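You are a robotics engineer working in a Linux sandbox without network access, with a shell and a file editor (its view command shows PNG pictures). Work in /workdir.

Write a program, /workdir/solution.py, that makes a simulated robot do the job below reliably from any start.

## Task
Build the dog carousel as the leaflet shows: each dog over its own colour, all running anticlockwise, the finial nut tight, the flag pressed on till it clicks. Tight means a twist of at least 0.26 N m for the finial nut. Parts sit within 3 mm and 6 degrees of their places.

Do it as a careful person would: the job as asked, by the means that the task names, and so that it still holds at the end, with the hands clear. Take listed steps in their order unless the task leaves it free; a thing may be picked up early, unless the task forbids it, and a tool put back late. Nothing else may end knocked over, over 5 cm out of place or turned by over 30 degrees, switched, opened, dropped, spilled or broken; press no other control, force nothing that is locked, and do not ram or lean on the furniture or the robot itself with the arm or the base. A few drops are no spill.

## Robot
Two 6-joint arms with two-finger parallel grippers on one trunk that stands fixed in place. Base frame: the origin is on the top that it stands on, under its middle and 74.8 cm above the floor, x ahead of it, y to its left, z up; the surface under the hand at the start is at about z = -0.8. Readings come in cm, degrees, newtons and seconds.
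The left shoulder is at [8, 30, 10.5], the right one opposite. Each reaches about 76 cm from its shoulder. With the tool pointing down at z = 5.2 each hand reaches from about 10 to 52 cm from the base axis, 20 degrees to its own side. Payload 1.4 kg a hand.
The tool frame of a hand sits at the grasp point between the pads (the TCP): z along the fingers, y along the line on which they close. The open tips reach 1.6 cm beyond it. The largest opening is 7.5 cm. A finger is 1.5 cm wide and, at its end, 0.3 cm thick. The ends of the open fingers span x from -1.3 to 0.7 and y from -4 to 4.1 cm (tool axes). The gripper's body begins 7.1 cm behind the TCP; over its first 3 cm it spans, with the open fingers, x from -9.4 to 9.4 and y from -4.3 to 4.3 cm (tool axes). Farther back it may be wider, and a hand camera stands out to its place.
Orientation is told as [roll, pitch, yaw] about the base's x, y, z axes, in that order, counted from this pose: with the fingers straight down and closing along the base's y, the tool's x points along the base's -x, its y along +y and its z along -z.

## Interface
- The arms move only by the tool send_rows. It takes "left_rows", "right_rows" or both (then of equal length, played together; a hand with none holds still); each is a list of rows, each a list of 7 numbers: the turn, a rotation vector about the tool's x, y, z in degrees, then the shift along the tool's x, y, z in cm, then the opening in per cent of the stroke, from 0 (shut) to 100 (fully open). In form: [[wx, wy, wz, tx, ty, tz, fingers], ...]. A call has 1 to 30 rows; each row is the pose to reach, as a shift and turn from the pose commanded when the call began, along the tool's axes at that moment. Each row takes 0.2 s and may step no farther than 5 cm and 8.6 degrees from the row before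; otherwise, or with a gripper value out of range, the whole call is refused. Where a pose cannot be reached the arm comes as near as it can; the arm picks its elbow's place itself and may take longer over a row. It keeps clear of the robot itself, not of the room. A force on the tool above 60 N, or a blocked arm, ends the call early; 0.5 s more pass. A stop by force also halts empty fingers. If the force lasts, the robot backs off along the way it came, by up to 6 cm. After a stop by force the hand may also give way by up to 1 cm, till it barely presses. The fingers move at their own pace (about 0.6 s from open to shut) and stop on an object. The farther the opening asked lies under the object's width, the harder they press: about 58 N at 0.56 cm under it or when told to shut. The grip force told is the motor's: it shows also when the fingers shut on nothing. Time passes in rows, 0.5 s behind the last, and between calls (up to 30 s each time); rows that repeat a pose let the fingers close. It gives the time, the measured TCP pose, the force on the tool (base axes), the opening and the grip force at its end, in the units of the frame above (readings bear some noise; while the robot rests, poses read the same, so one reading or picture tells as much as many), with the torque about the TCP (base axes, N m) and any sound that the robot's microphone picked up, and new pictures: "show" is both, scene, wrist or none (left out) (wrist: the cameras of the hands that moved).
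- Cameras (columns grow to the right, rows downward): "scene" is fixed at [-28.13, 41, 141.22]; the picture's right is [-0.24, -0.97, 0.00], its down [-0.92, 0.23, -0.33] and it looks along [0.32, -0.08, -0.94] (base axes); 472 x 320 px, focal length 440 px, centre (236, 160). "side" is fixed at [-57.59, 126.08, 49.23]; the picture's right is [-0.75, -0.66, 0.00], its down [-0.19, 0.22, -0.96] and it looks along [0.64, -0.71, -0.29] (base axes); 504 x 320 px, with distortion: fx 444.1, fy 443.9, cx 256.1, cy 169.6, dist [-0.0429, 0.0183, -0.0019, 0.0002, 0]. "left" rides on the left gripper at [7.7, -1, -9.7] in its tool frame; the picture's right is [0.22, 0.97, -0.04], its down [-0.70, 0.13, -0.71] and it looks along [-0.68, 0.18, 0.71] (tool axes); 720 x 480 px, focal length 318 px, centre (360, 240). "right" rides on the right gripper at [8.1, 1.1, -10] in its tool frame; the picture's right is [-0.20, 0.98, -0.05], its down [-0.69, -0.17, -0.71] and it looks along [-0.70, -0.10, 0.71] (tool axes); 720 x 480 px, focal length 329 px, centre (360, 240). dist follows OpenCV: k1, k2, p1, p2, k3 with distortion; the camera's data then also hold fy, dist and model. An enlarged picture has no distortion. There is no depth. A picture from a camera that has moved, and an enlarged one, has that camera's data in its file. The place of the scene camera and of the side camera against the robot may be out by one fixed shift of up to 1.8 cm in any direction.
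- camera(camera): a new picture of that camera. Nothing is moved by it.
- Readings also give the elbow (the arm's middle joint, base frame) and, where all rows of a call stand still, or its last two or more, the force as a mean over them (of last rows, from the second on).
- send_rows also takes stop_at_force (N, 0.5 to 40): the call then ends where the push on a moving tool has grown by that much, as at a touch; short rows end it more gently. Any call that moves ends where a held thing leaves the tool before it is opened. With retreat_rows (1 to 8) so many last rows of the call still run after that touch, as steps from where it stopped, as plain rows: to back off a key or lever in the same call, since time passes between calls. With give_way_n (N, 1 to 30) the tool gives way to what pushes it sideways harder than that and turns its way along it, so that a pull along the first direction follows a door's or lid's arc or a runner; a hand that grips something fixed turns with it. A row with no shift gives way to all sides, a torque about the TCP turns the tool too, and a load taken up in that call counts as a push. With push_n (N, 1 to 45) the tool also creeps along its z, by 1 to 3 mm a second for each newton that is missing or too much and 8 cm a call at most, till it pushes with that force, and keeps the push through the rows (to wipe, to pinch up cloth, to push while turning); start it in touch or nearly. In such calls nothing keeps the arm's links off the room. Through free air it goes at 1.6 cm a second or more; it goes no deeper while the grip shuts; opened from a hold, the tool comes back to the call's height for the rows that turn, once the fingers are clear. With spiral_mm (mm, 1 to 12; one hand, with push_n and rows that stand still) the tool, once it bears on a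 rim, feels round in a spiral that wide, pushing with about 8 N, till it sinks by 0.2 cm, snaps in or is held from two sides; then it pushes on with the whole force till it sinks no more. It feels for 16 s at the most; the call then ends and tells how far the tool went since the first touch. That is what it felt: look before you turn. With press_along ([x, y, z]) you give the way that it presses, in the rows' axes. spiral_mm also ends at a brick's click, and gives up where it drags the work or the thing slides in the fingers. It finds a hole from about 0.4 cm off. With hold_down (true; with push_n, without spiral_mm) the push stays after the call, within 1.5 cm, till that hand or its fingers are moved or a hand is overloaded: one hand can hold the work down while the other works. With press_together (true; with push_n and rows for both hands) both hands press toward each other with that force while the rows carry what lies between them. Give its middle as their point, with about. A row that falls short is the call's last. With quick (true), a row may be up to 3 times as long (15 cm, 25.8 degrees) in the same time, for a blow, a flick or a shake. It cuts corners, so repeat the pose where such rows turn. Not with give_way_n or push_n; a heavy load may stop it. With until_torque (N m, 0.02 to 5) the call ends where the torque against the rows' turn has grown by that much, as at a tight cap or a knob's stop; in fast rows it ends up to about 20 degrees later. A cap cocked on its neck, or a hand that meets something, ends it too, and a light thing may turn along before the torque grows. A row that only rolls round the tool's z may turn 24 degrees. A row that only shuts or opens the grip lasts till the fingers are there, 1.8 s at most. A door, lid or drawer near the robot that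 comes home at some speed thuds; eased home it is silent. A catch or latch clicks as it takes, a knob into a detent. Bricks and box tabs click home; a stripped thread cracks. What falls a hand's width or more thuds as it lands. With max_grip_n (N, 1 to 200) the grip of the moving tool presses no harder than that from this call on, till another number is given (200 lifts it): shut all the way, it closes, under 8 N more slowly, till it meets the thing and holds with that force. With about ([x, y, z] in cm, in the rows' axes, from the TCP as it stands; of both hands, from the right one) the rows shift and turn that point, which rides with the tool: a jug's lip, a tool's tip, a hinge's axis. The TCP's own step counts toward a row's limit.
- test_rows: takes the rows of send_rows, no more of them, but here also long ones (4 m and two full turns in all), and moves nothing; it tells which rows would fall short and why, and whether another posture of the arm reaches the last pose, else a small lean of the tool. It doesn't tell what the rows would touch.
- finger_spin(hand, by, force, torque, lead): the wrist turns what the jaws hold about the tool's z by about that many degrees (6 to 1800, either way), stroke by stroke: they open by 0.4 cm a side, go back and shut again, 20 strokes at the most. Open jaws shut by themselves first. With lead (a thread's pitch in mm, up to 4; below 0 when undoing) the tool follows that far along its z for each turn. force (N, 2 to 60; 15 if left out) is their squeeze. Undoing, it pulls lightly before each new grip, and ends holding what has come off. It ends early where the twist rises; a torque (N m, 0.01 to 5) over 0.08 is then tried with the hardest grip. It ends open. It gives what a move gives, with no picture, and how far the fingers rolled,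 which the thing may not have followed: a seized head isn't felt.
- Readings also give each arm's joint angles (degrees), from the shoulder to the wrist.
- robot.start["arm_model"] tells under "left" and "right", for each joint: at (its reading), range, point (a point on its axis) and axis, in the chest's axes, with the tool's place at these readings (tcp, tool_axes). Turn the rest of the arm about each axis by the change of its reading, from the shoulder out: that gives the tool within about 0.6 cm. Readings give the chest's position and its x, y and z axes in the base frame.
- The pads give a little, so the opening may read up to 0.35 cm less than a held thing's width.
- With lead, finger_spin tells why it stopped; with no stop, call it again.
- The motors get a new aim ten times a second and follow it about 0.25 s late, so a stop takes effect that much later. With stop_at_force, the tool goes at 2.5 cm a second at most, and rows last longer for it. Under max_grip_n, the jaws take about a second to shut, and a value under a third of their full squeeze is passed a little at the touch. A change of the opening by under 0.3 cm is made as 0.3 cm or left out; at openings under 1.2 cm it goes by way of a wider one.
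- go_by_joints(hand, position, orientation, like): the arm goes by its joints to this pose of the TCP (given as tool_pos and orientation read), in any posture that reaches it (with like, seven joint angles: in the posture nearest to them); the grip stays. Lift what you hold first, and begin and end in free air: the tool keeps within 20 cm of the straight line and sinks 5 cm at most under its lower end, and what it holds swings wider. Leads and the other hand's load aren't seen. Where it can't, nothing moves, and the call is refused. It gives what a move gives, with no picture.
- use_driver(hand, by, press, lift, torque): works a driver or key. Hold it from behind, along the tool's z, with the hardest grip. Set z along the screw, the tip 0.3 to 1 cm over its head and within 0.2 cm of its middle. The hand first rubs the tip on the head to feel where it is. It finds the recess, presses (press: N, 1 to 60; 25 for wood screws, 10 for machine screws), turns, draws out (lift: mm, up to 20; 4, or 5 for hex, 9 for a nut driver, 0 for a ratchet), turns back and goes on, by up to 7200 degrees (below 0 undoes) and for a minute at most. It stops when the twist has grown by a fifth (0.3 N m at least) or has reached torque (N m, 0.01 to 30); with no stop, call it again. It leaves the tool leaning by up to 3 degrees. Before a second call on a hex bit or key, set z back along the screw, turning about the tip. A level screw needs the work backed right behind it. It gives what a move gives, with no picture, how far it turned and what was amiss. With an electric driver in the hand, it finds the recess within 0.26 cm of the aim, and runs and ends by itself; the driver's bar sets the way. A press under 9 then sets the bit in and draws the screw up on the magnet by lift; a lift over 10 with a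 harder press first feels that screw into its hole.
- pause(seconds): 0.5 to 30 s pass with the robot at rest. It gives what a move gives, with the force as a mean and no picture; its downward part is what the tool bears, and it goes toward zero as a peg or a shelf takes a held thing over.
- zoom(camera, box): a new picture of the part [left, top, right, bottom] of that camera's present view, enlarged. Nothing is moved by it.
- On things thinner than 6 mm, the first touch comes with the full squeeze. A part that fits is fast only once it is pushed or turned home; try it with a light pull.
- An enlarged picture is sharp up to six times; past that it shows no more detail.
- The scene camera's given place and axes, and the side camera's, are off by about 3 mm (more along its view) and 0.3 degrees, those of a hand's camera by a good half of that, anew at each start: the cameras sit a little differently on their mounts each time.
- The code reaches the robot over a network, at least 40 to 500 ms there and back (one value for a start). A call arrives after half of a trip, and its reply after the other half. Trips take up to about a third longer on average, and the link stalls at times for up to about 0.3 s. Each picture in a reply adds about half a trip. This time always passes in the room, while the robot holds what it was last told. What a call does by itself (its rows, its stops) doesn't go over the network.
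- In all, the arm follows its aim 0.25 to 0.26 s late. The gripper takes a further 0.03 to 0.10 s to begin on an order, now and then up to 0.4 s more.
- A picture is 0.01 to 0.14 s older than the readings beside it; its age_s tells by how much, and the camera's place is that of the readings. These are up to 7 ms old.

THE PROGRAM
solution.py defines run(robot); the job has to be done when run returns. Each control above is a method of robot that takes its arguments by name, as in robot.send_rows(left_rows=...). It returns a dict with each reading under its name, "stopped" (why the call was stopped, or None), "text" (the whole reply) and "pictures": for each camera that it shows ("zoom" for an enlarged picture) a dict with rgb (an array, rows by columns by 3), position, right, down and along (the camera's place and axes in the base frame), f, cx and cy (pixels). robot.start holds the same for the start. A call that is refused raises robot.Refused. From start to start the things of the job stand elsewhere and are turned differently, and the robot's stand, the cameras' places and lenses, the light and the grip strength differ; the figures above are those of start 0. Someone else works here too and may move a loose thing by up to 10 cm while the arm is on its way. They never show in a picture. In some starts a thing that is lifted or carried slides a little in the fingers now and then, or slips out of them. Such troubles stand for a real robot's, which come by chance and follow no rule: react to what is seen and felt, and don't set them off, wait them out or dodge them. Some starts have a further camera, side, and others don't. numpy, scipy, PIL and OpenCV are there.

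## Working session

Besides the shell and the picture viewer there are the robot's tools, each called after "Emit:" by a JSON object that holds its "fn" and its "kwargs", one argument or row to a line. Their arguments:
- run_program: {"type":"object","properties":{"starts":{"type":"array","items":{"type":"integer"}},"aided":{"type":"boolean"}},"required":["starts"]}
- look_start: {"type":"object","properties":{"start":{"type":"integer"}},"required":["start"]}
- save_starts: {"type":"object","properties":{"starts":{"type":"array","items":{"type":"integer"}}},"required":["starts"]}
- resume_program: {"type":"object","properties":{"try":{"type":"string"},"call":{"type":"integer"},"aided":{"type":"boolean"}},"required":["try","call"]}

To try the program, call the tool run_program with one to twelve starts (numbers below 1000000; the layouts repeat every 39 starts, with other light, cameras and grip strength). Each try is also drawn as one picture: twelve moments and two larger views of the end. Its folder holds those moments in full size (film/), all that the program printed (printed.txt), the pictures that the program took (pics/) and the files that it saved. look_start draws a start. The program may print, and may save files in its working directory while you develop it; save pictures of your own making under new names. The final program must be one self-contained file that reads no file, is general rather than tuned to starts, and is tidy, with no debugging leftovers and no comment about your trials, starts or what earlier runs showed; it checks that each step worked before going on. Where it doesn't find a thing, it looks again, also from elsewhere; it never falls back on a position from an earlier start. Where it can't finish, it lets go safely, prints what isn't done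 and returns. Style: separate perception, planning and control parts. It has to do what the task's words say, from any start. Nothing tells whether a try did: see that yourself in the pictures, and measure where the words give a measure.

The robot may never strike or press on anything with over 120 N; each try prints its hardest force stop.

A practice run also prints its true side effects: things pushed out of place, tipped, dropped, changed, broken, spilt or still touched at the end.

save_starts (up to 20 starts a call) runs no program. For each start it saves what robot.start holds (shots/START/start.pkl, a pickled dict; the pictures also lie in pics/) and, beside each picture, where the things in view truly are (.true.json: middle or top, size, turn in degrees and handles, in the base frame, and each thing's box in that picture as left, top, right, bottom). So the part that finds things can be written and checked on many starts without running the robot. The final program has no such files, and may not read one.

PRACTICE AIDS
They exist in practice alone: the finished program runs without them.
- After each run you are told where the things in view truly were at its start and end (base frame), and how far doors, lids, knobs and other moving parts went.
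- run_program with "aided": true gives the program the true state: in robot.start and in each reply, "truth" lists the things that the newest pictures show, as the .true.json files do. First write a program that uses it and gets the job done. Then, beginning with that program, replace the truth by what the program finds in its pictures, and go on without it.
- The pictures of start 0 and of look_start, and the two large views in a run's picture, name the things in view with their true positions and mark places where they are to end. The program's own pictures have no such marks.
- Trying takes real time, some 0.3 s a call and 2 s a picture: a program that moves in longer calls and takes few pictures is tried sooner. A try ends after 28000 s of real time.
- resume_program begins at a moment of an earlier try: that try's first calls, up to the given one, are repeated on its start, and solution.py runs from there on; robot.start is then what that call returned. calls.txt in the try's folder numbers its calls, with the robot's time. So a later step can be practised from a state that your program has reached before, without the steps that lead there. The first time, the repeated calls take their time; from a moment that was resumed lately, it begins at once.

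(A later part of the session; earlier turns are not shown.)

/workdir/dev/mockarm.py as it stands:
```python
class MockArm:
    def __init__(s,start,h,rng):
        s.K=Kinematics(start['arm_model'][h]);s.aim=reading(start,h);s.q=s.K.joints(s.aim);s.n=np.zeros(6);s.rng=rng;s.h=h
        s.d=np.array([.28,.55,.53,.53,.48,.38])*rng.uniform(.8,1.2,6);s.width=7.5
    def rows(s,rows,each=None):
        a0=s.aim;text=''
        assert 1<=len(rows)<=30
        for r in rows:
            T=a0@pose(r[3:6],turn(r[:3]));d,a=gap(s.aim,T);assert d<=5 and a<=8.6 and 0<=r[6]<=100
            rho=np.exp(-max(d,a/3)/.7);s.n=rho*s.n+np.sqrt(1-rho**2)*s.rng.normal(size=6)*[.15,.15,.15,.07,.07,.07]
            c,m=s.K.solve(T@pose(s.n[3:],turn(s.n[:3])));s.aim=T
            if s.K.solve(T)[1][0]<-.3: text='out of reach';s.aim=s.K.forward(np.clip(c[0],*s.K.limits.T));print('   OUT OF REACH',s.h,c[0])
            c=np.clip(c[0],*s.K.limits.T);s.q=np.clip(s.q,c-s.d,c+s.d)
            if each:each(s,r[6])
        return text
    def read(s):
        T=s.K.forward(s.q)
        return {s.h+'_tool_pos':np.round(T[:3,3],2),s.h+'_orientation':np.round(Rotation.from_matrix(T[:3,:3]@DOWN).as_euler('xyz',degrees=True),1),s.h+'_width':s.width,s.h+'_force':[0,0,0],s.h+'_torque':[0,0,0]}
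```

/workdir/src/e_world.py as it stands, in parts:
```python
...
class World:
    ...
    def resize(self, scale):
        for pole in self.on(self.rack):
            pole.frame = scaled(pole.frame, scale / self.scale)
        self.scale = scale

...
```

```bash
cd /workdir && cat dev/ed.py dev/lg dev/ov.py dev/ld.py exp/lim.py; ls runs/046_start65 | head -20; ls runs/046_start65 | wc -l
```

```text
def P(f): return f if "/" in f else "/workdir/src/"+f
def edit(f,*pairs):
    f=P(f)
    s=open(f).read()
    for a,b in zip(pairs[::2],pairs[1::2]):
        assert s.count(a)==1,(f,a,s.count(a))
        s=s.replace(a,b)
    open(f,'w').write(s)
def between(f,a,b,new):
    f=P(f)
    s=open(f).read();assert s.count(a)==1,(a,s.count(a));i=s.index(a);j=s.index(b,i+1) if b else len(s)
    open(f,'w').write(s[:i]+new+s[j:])
#!/bin/bash
# lg dir pattern [width]
grep -E -- "${2:-.}" $1/log.txt | grep -E '^\[' | grep -v 'so far: [0-9]*$' | sed -E 's/^\[([0-9]+) [0-9]+s c[0-9]+\]/\1/; s/  +/ /g; s/\[ /[/g; s/ \]/]/g; s/([ \[-])0\./\1./g' | cut -c1-${3:-170}
"""ov.py rundir columns pattern..."""
import sys,glob,cv2,numpy as np
fs=[f for p in sys.argv[3:] for f in sorted(glob.glob(f'{sys.argv[1]}/{p}*'if '/' in p else f'{sys.argv[1]}/o*{p}*.jpg')) if f[-3:] in('jpg','png')];n=int(sys.argv[2])
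o=[cv2.resize(cv2.imread(f),(720,480),interpolation=cv2.INTER_AREA) if len(fs)>1 else cv2.imread(f) for f in fs]
while len(o)%n:o.append(o[0]*0)
m=np.vstack([np.hstack(o[j:j+n]) for j in range(0,len(o),n)]);s=min(1,1600/m.shape[1],1300/m.shape[0]);cv2.imwrite('/workdir/v/a.png',cv2.resize(m,None,fx=s,fy=s,interpolation=cv2.INTER_AREA));print(len(fs))
exec(open('/workdir/dev/lib.py').read().replace("exec(open('/workdir/exp/base.py').read().replace('def run(','def xrun('))","import pickle,time;DOWN=POINTING_DOWN"))
OUT='/tmp/x/';exec(compile(open('/workdir/exp/dbg.py').read(),'/workdir/exp/dbg.py','exec'))
class _R: start=None;Refused=Exception
TAP=Tap(_R);TAP.f=sys.stdout
def load(f):
    global BUILDER
    o=undump(open(glob.glob(f)[0],'rb').read());BUILDER=o[0] if isinstance(o,tuple) else o;return o
import json
def repic(d,n,B):
    """the hand picture of call n, with the arms set as they were"""
    L=pickle.load(open(d+'/calls.pkl','rb'))
    for k,name,kw,r in L:
        if k>=n: break
        for A in B.arms:
            if A.name+'_rows' in kw: A._read(r)
    P=[c[0] for c in L if c[1] in('camera','zoom')];f=sorted(glob.glob(d+'/pics/*.png'),key=lambda f:int(f.split('/')[-1].split('_')[0]))[P.index(n)-len(P)];data=json.load(open(f[:-4]+'.json'));data['rgb']=cv2.imread(f)[...,::-1]
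    class R:
        def camera(s,camera):return {'pictures':{camera:data}}
    B.eyes.robot=R();return B.eyes.hand(B.arms[kw['camera']=='right'])
def rescene(d,ns,B):
    """the stitched scene view from the camera calls ns"""
    L=pickle.load(open(d+'/calls.pkl','rb'));P=[c[0] for c in L if c[1] in('camera','zoom')];F=sorted(glob.glob(d+'/pics/*.png'),key=lambda f:int(f.split('/')[-1].split('_')[0]));view=None
    if not isinstance(ns,list): ns=[c[0] for c in L if c[1]=='camera' and c[2]['camera']=='scene' and ns[0]<=c[0]<=ns[1]]
    for n in ns:
        for k,name,kw,r in L:
            if k>=n: break
            for A in B.arms:
                if A.name+'_rows' in kw: A._read(r)
        it=iter(F[P.index(n)-len(P):])
        def nx():
            f=next(it);data=json.load(open(f[:-4]+'.json'));data['rgb']=cv2.imread(f)[...,::-1];return data
        class R:
            def camera(s,camera):return {'pictures':{camera:nx()}}
            def zoom(s,camera,box):return {'pictures':{'zoom':nx()}}
        B.eyes.robot=R();view=B.eyes.scene(view)
    return view
TR = [0]
hook("Builder", "recover", lambda s, part: TR.__setitem__(0, TR[0] + 1))
def STOP(B, part): return time.time() - TAP.t0 > 6500 or TR[0] >= 18
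calls.pkl
calls.txt
film.png
log.txt
moves.txt
o0041_layout.jpg
o0043_cal_0.jpg
o0045_cal_0.jpg
o0048_cal_0.jpg
o0050_cal_0.jpg
o0052_cal_0.jpg
o0054_cal_0.jpg
o0056_cal_0.jpg
o0058_cal_0.jpg
o0061_cal_0.jpg
o0063_cal_0.jpg
o0065_cal_0.jpg
o0067_cal_0.jpg
o0069_cal_0.jpg
o0110_cal_0.jpg
610
```

```bash
cd /workdir && dev/lg runs/046_start65 'TROUBLE|Trouble|Trying|trouble' 200 | head -20; python3 dev/ov.py runs/046_start65 2 0215_ref 0488_mea 1042_mea 1693_mea; ls runs/046_start65 | grep -E '0215|0488|1042|1693'
```

```text
215 !! TROUBLE the column is not where it was
489 !! TROUBLE the pole is not seen over its place
508 !! TROUBLE the pole is not seen over its place
562 !! TROUBLE the pole is not where it was
1043 !! TROUBLE the purple dog is not seen over its place
1092 !! TROUBLE the purple dog is not seen in its place
1694 !! TROUBLE the flag is not seen over its place
7
o0215_ref_column_0.jpg
o0488_fin_pole_0.jpg
o0488_fin_pole_1.jpg
o0488_mea_pole_0.jpg
o0488_mea_pole_1.jpg
o0488_reg_deck_0.jpg
o1042_fin_purple_0.jpg
o1042_fin_purple_1.jpg
o1042_mea_purple_0.jpg
o1042_mea_purple_1.jpg
o1042_reg_deck_0.jpg
o1693_fin_flag_0.jpg
o1693_fin_flag_1.jpg
o1693_mea_flag_0.jpg
o1693_mea_flag_1.jpg
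o1693_reg_deck_0.jpg
```

View /workdir/v/a.png

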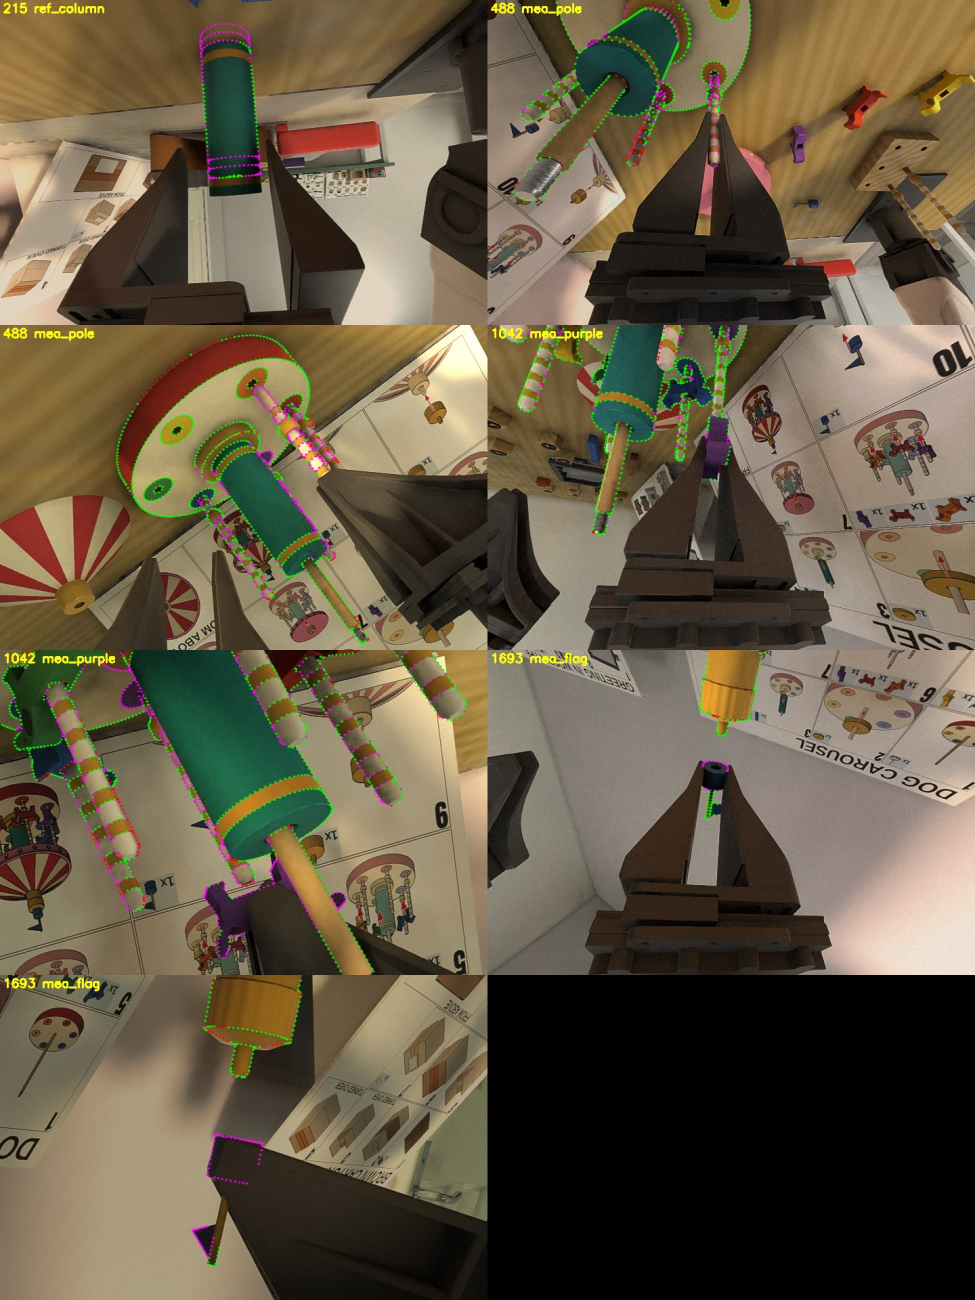

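```bash
cd /workdir && cat src/c_fit.py
```

```text
# ======================================================================================
# Perception: fitting the shapes to pictures
# ======================================================================================

def hue_of(rgb):
    """Hue (degrees), saturation and value of colours."""
    r, g, b = rgb[..., 0], rgb[..., 1], rgb[..., 2]
    value = np.maximum(np.maximum(r, g), b)
    saturation = (value - np.minimum(np.minimum(r, g), b)) / (value + 6.0)
    return np.degrees(np.arctan2(0.866 * (g - b), r - (g + b) / 2)), saturation, value


def ramp(x, zero, one):
    return np.clip((x - zero) / (one - zero), 0.0, 1.0)


class Palette:
    """One camera's colour balance, and the colour of the table top under it."""

    def __init__(self, gain=(1, 1, 1), table=None):
        self.gain, self.table = np.float32(gain) / np.float32(np.mean(gain)), table

    @classmethod
    def from_whites(cls, rgb):
        rgb = np.float32(rgb).reshape(-1, 3)
        rgb = rgb[rgb.max(1) < 250]
        return cls(1 / np.median(rgb[rgb.min(1) >= np.percentile(rgb.min(1), 92)], 0))

    def bare(self, hue, saturation):
        """How much (0 to 1) colours look like the table top."""
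        if self.table is None:
            return 0 * hue
        own_hue, own, _ = hue_of(self.table)
        return np.exp(-((wrap(hue - own_hue) * own / 3.0) ** 2 + ((saturation - own) / 0.1) ** 2) ** 2)

    def likeness(self, paint, hue, saturation, value, dull=1.0):
        """How well (0 to 1) colours suit a paint.

        value is 1 at the picture's usual brightness; dull is 0 where they are too bright for the table.
        """
        name = list(PAINTS)[paint]
        own_hue, tolerance, own = PAINTS[name]
        if name == "stripes":
            return np.maximum(*(self.likeness(PAINT[p], hue, saturation, value) for p in ("red", "cream")))
        if name == "dark":
            return ramp(value, 0.8, 0.35)
        if not tolerance:
            like = ramp(saturation, own + 0.28, own + 0.12) * ramp(value, 0.25, 0.5 if name == "steel" else 0.75)
        else:
            like = np.exp(-(wrap(hue - own_hue) / tolerance) ** 2) * ramp(value, 0.05, 0.2)
            like = like * ramp(saturation, 0.45 * own, 0.82 * own)
        if name == "wood":
            return like * ramp(saturation, own + 0.3, own + 0.15) * (1 - 0.5 * self.bare(hue, saturation))
        return like * (1 - 0.85 * dull * self.bare(hue, saturation))


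class Picture:
    """A picture with its camera. frame is where the camera is believed to be; links tell how that may be off."""

    def __init__(self, data, palette, frame=None, links=(), screen=None):
        self.rgb = np.asarray(data["rgb"], np.float32) * palette.gain
        self.f, self.centre = float(data["f"]), np.array([data["cx"], data["cy"]], float) - 0.5
        self.frame = self.told(data) if frame is None else frame
        self.palette, self.links = palette, list(links)
        self.screen = None if screen is None else np.column_stack([place(inverse(self.frame), screen[:, :3]), screen[:, 3]])
        self.size = np.array(self.rgb.shape[1::-1])
        self.level = max(float(np.percentile(self.rgb[::8, ::8].max(-1), 70)), 40.0)

    @staticmethod
    def told(data):
        axes = np.stack([data["right"], data["down"], data["along"]], 1)
        return pose(data["position"], Rotation.from_matrix(axes).as_matrix())

    def now(self):
        return moved(self.frame, self.links)

    def rest(self, links):
        """Takes the fitted pose for the believed one, with new links."""
        self.frame, self.links = self.now(), links

    def hides(self, points):
        return screened(np.zeros(3), place(inverse(self.now()), points), self.screen)

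    def project(self, points):
        local = place(inverse(self.now()), points)
        return self.centre + self.f * local[..., :2] / np.maximum(local[..., 2:], 0.1), local[..., 2]

    def rays(self, pixels):
        flat = (np.asarray(pixels, float) - self.centre) / self.f
        return np.concatenate([flat, np.ones(flat.shape[:-1] + (1,))], -1) @ self.now()[:3, :3].T

    def on_level(self, pixels, z):
        eye, rays = self.now()[:3, 3], self.rays(pixels)
        return eye + rays * (z - eye[2]) / np.minimum(rays[..., 2:], -1e-3)

    def shows(self, pixels, border=3):
        return ((pixels >= border) & (pixels <= self.size - 1 - border)).all(-1)

    def colours(self, rgb):
        hue, saturation, value = hue_of(rgb)
        return hue, saturation, value / self.level

    def sample(self, pixels):
        pixels = pixels.astype(np.float32)
        return cv2.remap(self.rgb, pixels[..., 0], pixels[..., 1], cv2.INTER_LINEAR, borderMode=cv2.BORDER_REPLICATE)


def screened(eye, points, spheres):
    """Which points are hidden from eye by the spheres (rows of x, y, z, radius)."""
    if spheres is None or not len(points):
        return np.zeros(len(points), bool)
    far = np.linalg.norm(points - eye, axis=1, keepdims=True)
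    centres = spheres[:, :3] - eye
    along = (points - eye) / far @ centres.T
    return (((centres ** 2).sum(1) - along ** 2 < spheres[:, 3] ** 2) & (along > 2.5) & (along < far)).any(1)


def covered(picture, spheres):
    """Mask of the pixels that spheres cover."""
    width, height = picture.size
    grid = np.stack(np.meshgrid(np.linspace(0, width, 120), np.linspace(0, height, 80)), -1).reshape(-1, 2)
    eye = picture.now()[:3, 3]
    mask = screened(eye, eye + 500 * picture.rays(grid), spheres).reshape(80, 120)
    return cv2.resize(np.float32(mask), (width, height)) > 0.3


class Link:
    """An unknown small motion (turn about a pivot, shift, growth) with a Gaussian prior: spread @ N(0, 1)."""

    def __init__(self, pivot, spread):
        spread = np.asarray(spread, float)
        spread = np.diag(spread) if spread.ndim == 1 else spread
        spread = np.vstack([spread, np.zeros((7 - len(spread), spread.shape[1]))])
        self.pivot, self.spread = np.array(pivot, float), spread[:, np.abs(spread).sum(0) > 0]
        self.state = np.zeros(self.spread.shape[1])

    @classmethod
    def along(cls, frame, spread):
        """A link whose spread is told in the axes of a frame."""
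        return cls(frame[:3, 3], np.kron(np.eye(2), frame[:3, :3]) * spread)

    def value(self):
        return self.spread @ self.state

    def motion(self):
        v = self.value()
        return shifted(turned_about(np.eye(4), self.pivot, v[:3]), v[3:6])

    def effect(self, points):
        """Derivative of the points' places by the state."""
        arm = points - self.pivot - self.value()[3:6]
        return (np.cross(np.radians(self.spread[:3].T), arm[:, None]).transpose(0, 2, 1) + self.spread[3:6]
                + arm[:, :, None] * self.spread[6])


def moved(frame, links):
    for link in reversed(links):
        frame = link.motion() @ frame
    return frame


class Figure:
    """A part as it is expected in pictures. One that is not fitted only hides what lies behind it."""

    def __init__(self, kind, frame, scale, links=(), fitted=True):
        self.kind, self.frame, self.scale, self.links, self.fitted = kind, frame, scale, list(links), fitted
        self.expected = self.found = self.merit = 0

    def now(self):
        return moved(self.frame, self.links)

    def size(self):
        return self.scale * (1 + sum(link.value()[6] for link in self.links))

    def support(self):
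        """The share of its expected edges that the last fit found."""
        return self.found / max(self.expected, 8)

    def surfaces(self, eye):
        frame, size = self.now(), self.size()
        local = place(inverse(frame), eye) / size
        return [(surface, offset, local - offset, frame, size) for surface, offset in SHAPES[self.kind]]


def cast(figures, eye, rays):
    """Depth, paint and figure index of what each ray meets first."""
    depth, paint, owner = np.full(len(rays), np.inf), np.full(len(rays), NOTHING), np.full(len(rays), -1)
    directions = unit(rays)
    for index, figure in enumerate(figures):
        for surface, offset, local, frame, size in figure.surfaces(eye):
            middle = place(frame, (surface.middle + offset) * size) - eye
            near = np.flatnonzero(middle @ middle - (directions @ middle) ** 2 < (surface.bound * size) ** 2)
            if len(near):
                t, colour = surface.hit(local, rays[near] @ frame[:3, :3] / size)
                closer = t < depth[near]
                depth[near[closer]], paint[near[closer]], owner[near[closer]] = t[closer], colour[closer], index
    return depth, paint, owner


class Edges:
    """The visible borders between different paints that the figures should show in a picture."""

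    def __init__(self, picture, figures):
        self.picture, self.figures = picture, figures
        eye = picture.now()[:3, 3]
        local, tangents, owner = [], [], []
        for index, figure in enumerate(figures):
            for surface, offset, own_eye, frame, _ in figure.surfaces(eye) if figure.fitted else []:
                step = np.clip(6 * norm(own_eye - surface.middle) / picture.f, 0.06 + surface.bound / 100, 0.35)
                points, along = surface.edges(own_eye, step)
                local.append(points + offset)
                tangents.append(along @ frame[:3, :3].T)
                owner.append(np.full(len(points), index))
        self.local, self.owner, tangents = np.vstack(local), np.concatenate(owner), np.vstack(tangents)
        points = self.points()
        pixels, depth = picture.project(points)
        keep = np.flatnonzero(picture.shows(pixels) & (depth > 2))
        keep = keep[~picture.hides(points[keep])]
        along = unit(picture.project(points[keep] + 0.01 * tangents[keep])[0] - pixels[keep])
        normal = along[:, ::-1] * [1, -1]
        apart = np.maximum(1.3, 0.03 * picture.f / depth[keep])[:, None]
        (d0, p0, o0), (d1, p1, o1) = (cast(figures, eye, picture.rays(pixels[keep] + s * apart * normal)) for s in (-1, 1))
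        front = np.maximum(*(cast(figures, eye, picture.rays(pixels[keep] + s * apart * normal))[0] for s in (-0.4, 0.4)))
        good = (p0 != p1) & (front > depth[keep] - 0.05) & ((o0 == self.owner[keep]) | (o1 == self.owner[keep]))
        self.local, self.owner = self.local[keep[good]], self.owner[keep[good]]
        self.normal, self.paints = normal[good], np.stack([p0, p1], 1)[good]

    def points(self):
        out = np.zeros_like(self.local)
        for index in np.unique(self.owner):
            figure = self.figures[index]
            out[self.owner == index] = place(figure.now(), self.local[self.owner == index] * figure.size())
        return out

    def linearised(self, links):
        """Pixels of the edge points, their depths, and the pixels' derivatives by all states."""
        points = self.points()
        pixels, depth = self.picture.project(points)
        blocks = []
        for link in links:
            sign = np.array([link in f.links for f in self.figures], float)[self.owner] - (link in self.picture.links)
            blocks.append(link.effect(points) * sign[:, None, None])
        motion = self.picture.now()[:3, :3].T @ np.concatenate(blocks, 2)
        lean = (pixels - self.picture.centre)[:, :, None]
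        return pixels, depth, (self.picture.f * motion[:, :2] - lean * motion[:, 2:]) / depth[:, None, None]

    def contrast(self, candidates, blur):
        """For sets of edge pixels, how well the paints on both sides of the edges suit the picture."""
        shrink = max(1.0, blur / 1.5)
        small = cv2.resize(self.picture.rgb, None, fx=1 / shrink, fy=1 / shrink, interpolation=cv2.INTER_AREA)
        colours = self.picture.colours(small)
        maps = np.zeros((len(PAINT) + 1,) + small.shape[:2], np.float32)
        for paint in np.unique(self.paints[self.paints != NOTHING]):
            like = self.picture.palette.likeness(paint, *colours).astype(np.float32)
            maps[paint] = cv2.GaussianBlur(like, (0, 0), 0.7 * blur / shrink)
        pick, pixels = candidates
        total = 0.0
        for sign in (-1, 1):
            at = ((pixels + sign * blur * self.normal[pick] + 0.5) / shrink).astype(int)
            x, y = np.clip(at[..., 0], 0, small.shape[1] - 1), np.clip(at[..., 1], 0, small.shape[0] - 1)
            total = total + sign * (maps[self.paints[pick, 1], y, x] - maps[self.paints[pick, 0], y, x])
        return total.mean(-1)

    def search(self, pixels, reach):
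        """Offset along its normal, and strength (0 to 1), of the best border near each edge pixel."""
        span = int(reach) + 4
        offsets = np.arange(-span, span + 1)
        line = pixels[:, None] + offsets[:, None] * self.normal[:, None]
        side = (self.normal[:, ::-1] * [1, -1])[:, None]
        rgb = sum(self.picture.sample(line + k * side) for k in (-1.5, 0, 1.5)) / 3
        smooth = ndimage.gaussian_filter1d(rgb, 0.7, axis=1)
        change = smooth[:, 4:-2] - smooth[:, 2:-4]
        change = change - 0.5 * change.mean(-1, keepdims=True)
        slope = np.linalg.norm(change, axis=-1)
        colours = self.picture.colours(smooth)
        like = np.zeros((2,) + rgb.shape[:2])
        for k, paint in itertools.product((0, 1), np.unique(self.paints[self.paints != NOTHING])):
            rows = self.paints[:, k] == paint
            like[k, rows] = self.picture.palette.likeness(paint, *(c[rows] for c in colours))
        before = np.where(self.paints[:, :1] == NOTHING, 1 - 0.6 * like[1], like[0])[:, :-6]
        after = np.where(self.paints[:, 1:] == NOTHING, 1 - 0.6 * like[0], like[1])[:, 6:]
        strength = slope ** 2 / (slope ** 2 + (0.05 * self.picture.level) ** 2) * np.sqrt(before * after + 0.003)
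        peak = (slope[:, 1:-1] >= slope[:, :-2]) & (slope[:, 1:-1] >= slope[:, 2:])
        score = strength[:, 1:-1] * peak * slope[:, 1:-1] ** 0.3 * np.exp(-0.7 * (offsets[4:-4] / reach) ** 2)
        rows, best = np.arange(len(pixels)), score.argmax(1) + 1
        left, top, right = (slope[rows, best + k] for k in (-1, 0, 1))
        fraction = np.clip(0.5 * (right - left) / np.maximum(2 * top - left - right, 1e-6), -0.5, 0.5)
        return offsets[best + 3] + fraction, strength[rows, best] * peak[rows, best - 1]


class Fit:
    """Moves links until the figures' edges lie on those in the pictures."""

    def __init__(self, pictures, figures):
        self.pictures, self.figures = pictures, figures
        self.links = list({id(k): k for item in pictures + figures for k in item.links}.values())
        self.cuts = np.cumsum([len(link.state) for link in self.links])
        self.information = np.zeros((self.cuts[-1],) * 2)

    def state(self):
        return np.concatenate([link.state for link in self.links])

    def set_state(self, state):
        for link, part in zip(self.links, np.split(state, self.cuts[:-1])):
            link.state = part.copy()

    def edges(self):
        return [e for e in (Edges(p, self.figures) for p in self.pictures) if len(e.owner) >= 4]

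    def explore(self, rounds, count, only=()):
        """Random search within the priors of all links or of some, from coarse to fine, for where the colours agree."""
        random, root = np.random.default_rng(0), np.eye(self.cuts[-1])
        if only:
            chosen = np.concatenate([[link in only] * len(link.state) for link in self.links])
            root = np.diag(np.where(chosen, 1.5, 0.02))
            self.set_state(np.where(chosen, 0.0, self.state()))
        for _ in range(rounds):
            state, views = self.state(), self.edges()
            steps = np.vstack([0 * state, random.normal(size=(count, len(state))) @ root.T])
            score, scatter = -0.002 * ((state + steps) ** 2).sum(1), 0.0
            for edges in views:
                pixels, _, slope = edges.linearised(self.links)
                pick = random.permutation(len(pixels))[:200]
                shifts = (slope[pick] @ steps.T).transpose(2, 0, 1)
                scatter = max(scatter, shifts.std())
                blur = float(np.clip(0.3 * shifts.std(), 1.5, max(0.25 * pixels.std(0).max(), 1.5)))
                score = score + edges.contrast((pick, pixels[pick] + shifts), blur) / len(views)
            best = steps[np.argsort(-score)[:30]]
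            self.set_state(state + best[0])
            if scatter < 3.0:
                break
            away = best - best[0]
            root = np.linalg.cholesky(0.5 * away.T @ away / len(best) + 0.02 * root @ root.T)
        return self

    def refine(self, reaches=(8, 5, 3, 2.5)):
        """Robust least squares on the distances to the borders found near the expected edges."""
        for reach in reaches:
            views, start = self.edges(), self.state()
            for figure in self.figures:
                figure.expected = figure.found = 0
            if not views:
                break
            rows, misses, weights, slack, noise = [], [], [], [], []
            for edges in views:
                pixels, depth, slope = edges.linearised(self.links)
                fine = np.hypot(1.0, 0.015 * edges.picture.f / depth)
                miss, strength = edges.search(pixels, reach * float(np.median(fine)))
                rows.append((edges.normal[:, :, None] * slope).sum(1))
                misses.append(miss)
                weights.append(strength)
                slack.append(fine)
                noise.append(0.35 * fine * max(1.0, math.sqrt(strength.sum() / 40)))
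            rows, miss, strength, slack, noise = (np.concatenate(x) for x in (rows, misses, weights, slack, noise))
            step = 0 * start
            for width in np.geomspace(0.8 * reach, max(0.2 * reach, 0.6), 6):
                left = (miss - rows @ step) / slack
                weight = strength / (1 + (left / width) ** 2) ** 2 / noise ** 2
                self.information = rows.T @ (weight[:, None] * rows)
                step = np.linalg.solve(self.information + np.eye(len(start)), rows.T @ (weight * miss) - start)
            self.set_state(start + step)
            agree = (np.abs(miss - rows @ step) < 1.3 * slack) & (strength > 0.2)
            owner = np.concatenate([edges.owner for edges in views])
            for index, figure in enumerate(self.figures):
                figure.expected, figure.found = int((owner == index).sum()), int(agree[owner == index].sum())
        return self


def support_of(figures):
    return sum(figure.found for figure in figures) / max(sum(figure.expected for figure in figures), 8)


def sliding(kind, frame, scale, angle, distance):
    """The freedom of a thing to slide and turn on the table."""
    pivot = place(frame, middle_of(kind) * scale)
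    return Link(pivot, [0, 0, 0 if is_round(kind, frame) else angle, distance, distance, 0])
```

```bash
cd /workdir && ls runs/046_start65 | grep -v '^o' ; grep -n "PAINT\|class Paint" -A0 src/b_shapes.py | head; sed -n 1,45p src/b_shapes.py; dev/lg runs/046_start65 '.' 150 | awk '$1>=205 && $1<=240' | head -30
```

```text
calls.pkl
calls.txt
film.png
log.txt
moves.txt
printed.txt
solution.py
8:PAINTS = {  # hue, its tolerance, saturation
--
15:PAINT = {name: index for index, name in enumerate(PAINTS)}
--
43:        self.paint = np.array([PAINT[p[2]] for p in profile[:-1]])
--
94:        self.outline, self.half, self.paint = np.array(outline, float), half, PAINT[paint]
--
181:MAIN_PAINT = {"foot": "gold", "column": "teal", "pole": "white", "ceiling": "pink", "roof": "red", "nut": "gold",


# ======================================================================================
# Perception: what the parts look like (sizes at scale 1; the kit's own scale is measured)
# ======================================================================================

DOGS = ("red", "orange", "yellow", "green", "blue", "purple")
PAINTS = {  # hue, its tolerance, saturation
    "red": (2, 14, 0.67), "orange": (23, 13, 0.73), "yellow": (49, 13, 0.73), "green": (131, 28, 0.43),
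    "blue": (-138, 20, 0.62), "purple": (-96, 20, 0.5), "gold": (43, 14, 0.6), "teal": (-175, 22, 0.55),
    "pink": (-19, 22, 0.39), "wood": (36, 16, 0.38), "wine": (-5, 22, 0.6), "cream": (48, 0, 0.15),
    "white": (0, 0, 0.05), "steel": (0, 0, 0.05), "dark": (0, 0, 0), "stripes": (0, 0, 0),
    "gilt": (43, 14, 0.6),
}
PAINT = {name: index for index, name in enumerate(PAINTS)}
NOTHING = -1

DECK_RADIUS, DECK_TOP, RING, SPOT, SOCKET = 7.5, 2.17, 5.7, 1.2, 0.36
MAST_RADIUS, STUD_RADIUS, STUD_BOTTOM, MAST_TOP, BORE = 0.4, 0.29, 18.2, 19.3, 0.43
FOOT_RADIUS, FOOT_HEIGHT = 2.49, 0.95
COLUMN_RADIUS, COLUMN_HEIGHT = 1.7, 9.57
POLE_RADIUS, POLE_LENGTH, POLE_SEAT, BEAD_RADIUS, BEAD_BOTTOM, BEAD_TOP = 0.35, 11.8, 0.5, 0.59, 3.0, 3.95
RACK_PITCH, RACK_HALF, RACK_TOP = 3.8, (5.2, 3.3), 2.0
CEILING_RADIUS, CEILING_SEAT, CEILING_TOP, KNOB_RADIUS, KNOB_TOP = 7.5, 1.0, 1.5, 1.48, 3.19
ROOF_RADIUS, HUB_RADIUS, HUB_BOTTOM, HUB_TOP = 6.97, 1.29, 3.4, 4.92
NUT_RADIUS, NUT_SIDE, NUT_SHOULDER, PEG_RADIUS, NUT_TOP = 1.38, 1.37, 1.68, 0.29, 2.6
CAP_RADIUS, CAP_HEIGHT, STAFF_RADIUS, FLAG_TOP = 0.79, 1.3, 0.13, 4.2
PENNANT = [(0.12, 2.8), (2.4, 3.45), (0.12, 4.1)]
DOG_HALF, DOG_BELLY, DOG_BACK, DOG_HOLE = 0.6, 0.85, 2.03, 0.37
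DOG_OUTLINE = [(-1.77, 0), (-1.1, 0), (-1.1, 0.15), (-1.2, 0.33), (-1.14, 0.78), (-1.05, 0.85), (0.89, 0.85),
               (1.02, 0), (1.67, 0), (1.67, 0.15), (1.49, 0.32), (1.4, 1.0), (1.55, 1.2), (1.6, 1.45), (1.55, 1.72),
               (1.75, 2.08), (1.94, 2.16), (2.37, 2.07), (2.55, 2.15), (2.61, 2.33), (2.52, 2.53), (2.17, 2.65),
               (1.92, 2.92), (1.62, 3.0), (1.32, 2.9), (1.09, 2.62), (0.79, 2.04), (-1.23, 2.02), (-1.58, 1.9),
               (-1.83, 2.1), (-2.03, 2.62), (-2.15, 2.67), (-2.27, 2.55), (-2.06, 1.95), (-1.76, 1.6),
               (-1.76, 1.3), (-1.63, 1.03)]


class Lathe:
    """A turned surface: (radius, height, paint of the band that starts here), outside on the right."""

    def __init__(self, profile):
        self.r, self.z = (np.array([p[k] for p in profile], float) for k in (0, 1))
        self.paint = np.array([PAINT[p[2]] for p in profile[:-1]])
        self.middle = UP * (self.z.min() + self.z.max()) / 2
        self.bound = np.hypot(self.r, self.z - self.middle[2]).max() + 0.01
209 _refit column .83 n106 g1 p1 d[. . . .11 .14 .] hand[-.03 -.04 -.82]
215 _refit column .31 n200 g1 p1 d[. . . -.09 .2 .] hand[.02 -.05 .17]
215 !! LOSE column locate sure
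215 !! TROUBLE the column is not where it was
215 out [. -. 3.5] [.57 1.5]
216 == ADVANCE column 
228 find column [23.64 29.99 .4]y0
234 _refit column .75 n573 g1 p2 d[. . . .06 .11 .] hand[-.07 -.04 -.1]
234 == ADVANCE column 
234 plan column [23.7 30.1 .4]y0 left w3.2 lean40 q[24. -17. 138. 68. 129. 100.] drop3.4 c2.3 
238 _refit column .93 n106 g1 p1 d[. . . -.04 .2 .] hand[.01 -.05 -.1]
```

```bash
cd /workdir && grep -n "def overlay" -A22 exp/dbg.py | cut -c1-220; python3 - <<'E'
import cv2,numpy as np
def hue_of(rgb):
    r,g,b=rgb[...,0],rgb[...,1],rgb[...,2];v=rgb.max(-1);return np.degrees(np.arctan2(.866*(g-b),r-(g+b)/2)),(v-rgb.min(-1))/(v+6),v
for f,pts in [('o1042_mea_purple_1',[(335,385),(330,400),(100,450),(300,150),(450,380),(650,200)]),('o1042_mea_purple_0',[(335,170),(335,150),(600,300),(210,60)]),('o1693_mea_flag_1',[(305,385),(100,400),(350,30)]),('o1693_mea_flag_0',[(335,190),(600,300),(355,50)])]:
    im=cv2.imread(f'runs/046_start65/{f}.jpg')[...,::-1].astype(float);print(f,im.shape,np.percentile(im.max(-1),70))
    for x,y in pts:
        c=np.median(im[y-3:y+4,x-3:x+4].reshape(-1,3),0);print('  ',c,np.round(hue_of(c),2))
E
```

```text
45:def overlay(p, figs, text=""):
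46-    im = np.ascontiguousarray(np.clip(p.rgb[..., ::-1] * 150 / p.level, 0, 255).astype(np.uint8))
47-    if any(f.fitted for f in figs):
48-        e = Edges(p, figs)
49-        if len(e.owner):
50-            u = p.project(e.points())[0]; m, st = e.search(u, 5)
51-            for a, b, c in zip(u, m, st):
52-                cv2.circle(im, tuple(np.round(a * 16).astype(int).tolist()), 16, (0, 255, 0) if abs(b) < 1.8 and c > .2 else (0, 0, 255) if c > .2 else (255, 0, 255), -1, cv2.LINE_AA, 4)
53-    cv2.putText(im, text, (4, 18), 0, .6, (0, 255, 255), 2)
54-    return im
55-
56-
57-def hook(cls, name, before=None, after=None):
58-    cls = G.get(cls); f = getattr(cls, name, None)
59-    if f is None: return
60-    def g(s, *a, **k):
61-        m = before(s, *a, **k) if before else None
62-        r = f(s, *a, **k)
63-        if after: after(s, m, r, *a, **k)
64-        return r
65-    setattr(cls, name, g)
66-
67-
o1042_mea_purple_1 (480, 720, 3) 153.0
   [54. 30. 57.] [-65.82   0.43  57.  ]
   [44. 23. 47.] [-66.59   0.45  47.  ]
   [93. 59. 50.] [11.44  0.43 93.  ]
   [30. 99. 70.] [155.26   0.66  99.  ]
   [139.  46.  68.] [-13.08   0.64 139.  ]
   [175. 158. 124.] [ 40.89   0.28 175.  ]
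o1042_mea_purple_0 (480, 720, 3) 151.0
   [67. 35. 70.] [-64.43   0.46  70.  ]
   [70. 41. 76.] [-69.22   0.43  76.  ]
   [134. 119.  97.] [ 36.23   0.26 134.  ]
   [32. 82. 76.] [173.69   0.57  82.  ]
o1693_mea_flag_1 (480, 720, 3) 151.0
   [17. 22. 26.] [-153.67    0.28   26.  ]
   [163. 143. 114.] [ 36.05   0.29 163.  ]
   [116.  77.  19.] [ 36.45   0.8  116.  ]
o1693_mea_flag_0 (480, 720, 3) 151.0
   [10. 18. 30.] [-143.41    0.56   30.  ]
   [168. 148. 138.] [ 19.11   0.17 168.  ]
   [166. 119.  42.] [ 37.95   0.72 166.  ]
```

```bash
cd /workdir && python3 - <<'E'
import cv2,glob,numpy as np
o=[]
for d in sorted(glob.glob('runs/046_*')):
    a=cv2.imread(sorted(glob.glob(d+'/o*layout.jpg'))[0]);c=sorted(glob.glob(d+'/o*cal_0.jpg'))
    r=np.hstack([cv2.resize(x,(360,240),interpolation=cv2.INTER_AREA) for x in (a,cv2.imread(c[0]),cv2.imread(c[-2]))]);cv2.putText(r,d[-2:],(200,20),0,.7,(255,255,0),2);o.append(r)
cv2.imwrite('v/a.png',np.vstack(o[4:]))
E
ls shots | wc -l; cat dev/mock.py | cut -c1-200 | head -60
```

```text
52
exec(open('/workdir/dev/lib.py').read().replace("exec(open('/workdir/exp/base.py').read().replace('def run(','def xrun('))","import pickle,time;DOWN=POINTING_DOWN"));exec(open('/workdir/dev/mockarm.py
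import colorsys,shutil
COL=np.array([np.array(colorsys.hsv_to_rgb(h%360/360,s,{'dark':.1,'gilt':.85,'wine':.45,'white':.95,'steel':.7,'cream':.85}.get(n,.7)))*255 for n,(h,t,s) in PAINTS.items()]+[[125,112,66]]);COL[PAINT['
class Mock:
    class Refused(Exception):pass
    def __init__(s,n,seed=0):
        s.rng=rng=np.random.default_rng(seed);st=pickle.load(open(f'/workdir/shots/{n}/start.pkl','rb'));s.st=st
        L=pickle.load(open(f'/workdir/dev/sv{n}.pkl','rb'));s.k=L[0][2];s.z=L[0][1][2,3];s.F=[Figure(k,F,s.k) for k,F,_ in L];s.deck=s.F[0]
        s.A={h:MockArm(st,h,rng) for h in('left','right')};s.hits={}
        for h,a in s.A.items():
            a.T=Kinematics(st['arm_model'][h]);a.T.offsets=rng.normal(size=6)*[.7,.7,.7,3,2,3];a.lens=inverse(reading(st,h))@Picture.told(st['pictures'][h])
            a.true_lens=a.lens@pose(rng.normal(size=3)*.1,turn(rng.normal(size=3)*.1));a.body=Body(a.T,a.lens[:3,3]);a.body.hand=hand_spheres(a.lens[:3,3]);a.held=None
        s.scene=shifted(Picture.told(st['pictures']['scene']),[.7,-.8,-1]);s.start={**st,**s.reply(),'pictures':{c:s.render(c) for c in('scene','left','right')}}
    def reply(s,text='',stopped=None):return {**s.A['left'].read(),**s.A['right'].read(),'stopped':stopped,'text':text}
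    def render(s,c,box=None):
        d=dict(s.st['pictures'][c]);H,W=d['rgb'].shape[:2]
        if box is not None:k=W/(box[2]-box[0]);assert box[0]>=-1e-6 and box[1]>=-1e-6 and box[2]<=W+1e-6 and box[3]<=H+1e-6;d.update(f=d['f']*k,cx=(d['cx']-box[0])*k,cy=(d['cy']-box[1])*k)
        F=s.scene if c=='scene' else s.A[c].T.forward(s.A[c].q)@s.A[c].true_lens;p=Picture(d,Palette(),F);eye=F[:3,3]
        rays=p.rays(np.stack(np.meshgrid(np.arange(W),np.arange(H)),-1));dep=np.full((H,W),np.inf);im=np.zeros((H,W,3),np.float32)+COL[-1]
        g=eye+rays*(s.z-eye[2])/np.minimum(rays[...,2:],-1e-3);D=s.__dict__.setdefault('d0',s.deck.frame[:3,3]);im[(g[...,0]>D[0]+20)&(np.abs(g[...,1]-D[1])<19)]=225
        for f in s.F:
            u,z=p.project(place(f.frame,outline_points(f.kind)*s.k))
            if z.max()<1:continue
            lo,hi=np.clip([u.min(0)-3,u.max(0)+4],0,[W,H]).astype(int);w=np.s_[lo[1]:hi[1],lo[0]:hi[0]]
            if (hi<=lo).any():continue
            t,pa,_=cast([f],eye,rays[w].reshape(-1,3));t=t.reshape(dep[w].shape);m=t<dep[w];dep[w][m]=t[m];im[w][m]=COL[pa.reshape(m.shape)[m]]
        for a in s.A.values():
            (C,),R=a.body.spheres(a.q,a.width);u,z=p.project(C);dd=np.full((H,W),1e9,np.float32)
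            for i in np.argsort(-z):
                if z[i]>R[i]+2.5:cv2.circle(dd,tuple(int(v) for v in u[i]),int(R[i]*p.f/z[i]),float(z[i]),-1)
            im[(dd<dep)&(dd<1e8)]=35
        d['rgb']=np.uint8(np.clip(cv2.GaussianBlur(im,(0,0),.8)+2*s.rng.standard_normal(im.shape,np.float32),0,255));return d
    def camera(s,camera):return {'text':'','stopped':None,'pictures':{camera:s.render(camera)}}
    def zoom(s,camera,box):return {'text':'','stopped':None,'pictures':{'zoom':s.render(camera,box)}}
    def step(s,a,o):
        T=a.T.forward(a.q);want=o*.075
        if a.held:
            a.held.frame=T@a.hold
            if want>a.width+.25:s.fall(a.held);a.held=None
        elif want<a.width and o==0:
            for f in s.F:
                for ax,pt,w,_ in PINCHES.get(f.kind,[]):
                    e=place(inverse(T)@f.frame,np.array(pt)*s.k)-PAD
                    if not a.held and abs(e[1])<(a.width-w*s.k)/2 and norm(e[[0,2]])<.9 and abs(T[:3,1]@f.frame[:3,2])<.4 and(f.kind not in DOGS or abs(T[:3,1]@f.frame[:3,ax])>.9):
                        a.held=f;a.hold=shifted(inverse(T)@f.frame,[0,-e[1],0]);a.width=w*s.k-.1;say('  ## grasp',f.kind,e)
        if not a.held:a.width=want
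        (C,),R=a.body.spheres(a.q,a.width);S=np.c_[C,R]
        if (C[:,2]-R).min()<s.z-.15:say('  ## HIT table',(C[:,2]-R).min()-s.z)
        for f in s.F:
            if f is not a.held and np.linalg.norm(C-f.frame[:3,3],axis=1).min()<25:
                d=min((b.distance(C)-R).min() for b in blocks_of(f.kind,f.frame,s.k))
                if d<-.03 and TAP.n>s.hits.get(f.kind,-9)+5:s.hits[f.kind]=TAP.n;say('  ## HIT',f.kind,f'{d:.2f}')
    def fall(s,f):
        D=s.deck.frame;seats=[D@spin(60*k)@pose([RING*s.k,0,0])@spin(90) for k in range(6)] if f.kind in DOGS+('pole',) else [D]
        S=min(seats,key=lambda S:norm((S-f.frame)[:2,3]));e=norm((S-f.frame)[:2,3]);h=f.frame[2,3]-s.z-LEVELS[f.kind][0]*s.k if f.kind in LEVELS else 0
        say('  ## release',f.kind,f'off {e:.2f} high {h:.2f} tilt {angle_between(f.frame[:3,2],UP):.1f} yaw {wrap(bearing(f.frame[:3,0])-bearing(S[:3,0])):.1f}')
        if e<.6 and f.kind in LEVELS:f.frame=pose([*S[:2,3],s.z+LEVELS[f.kind][0]*s.k],levelled(f.frame,0)[:3,:3])
        else:f.frame=levelled(f.frame,s.z)
    def send_rows(s,left_rows=None,right_rows=None,**k):
        return s.reply(''.join(s.A[h].rows(r,s.step) for h,r in(('left',left_rows),('right',right_rows)) if r))
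```

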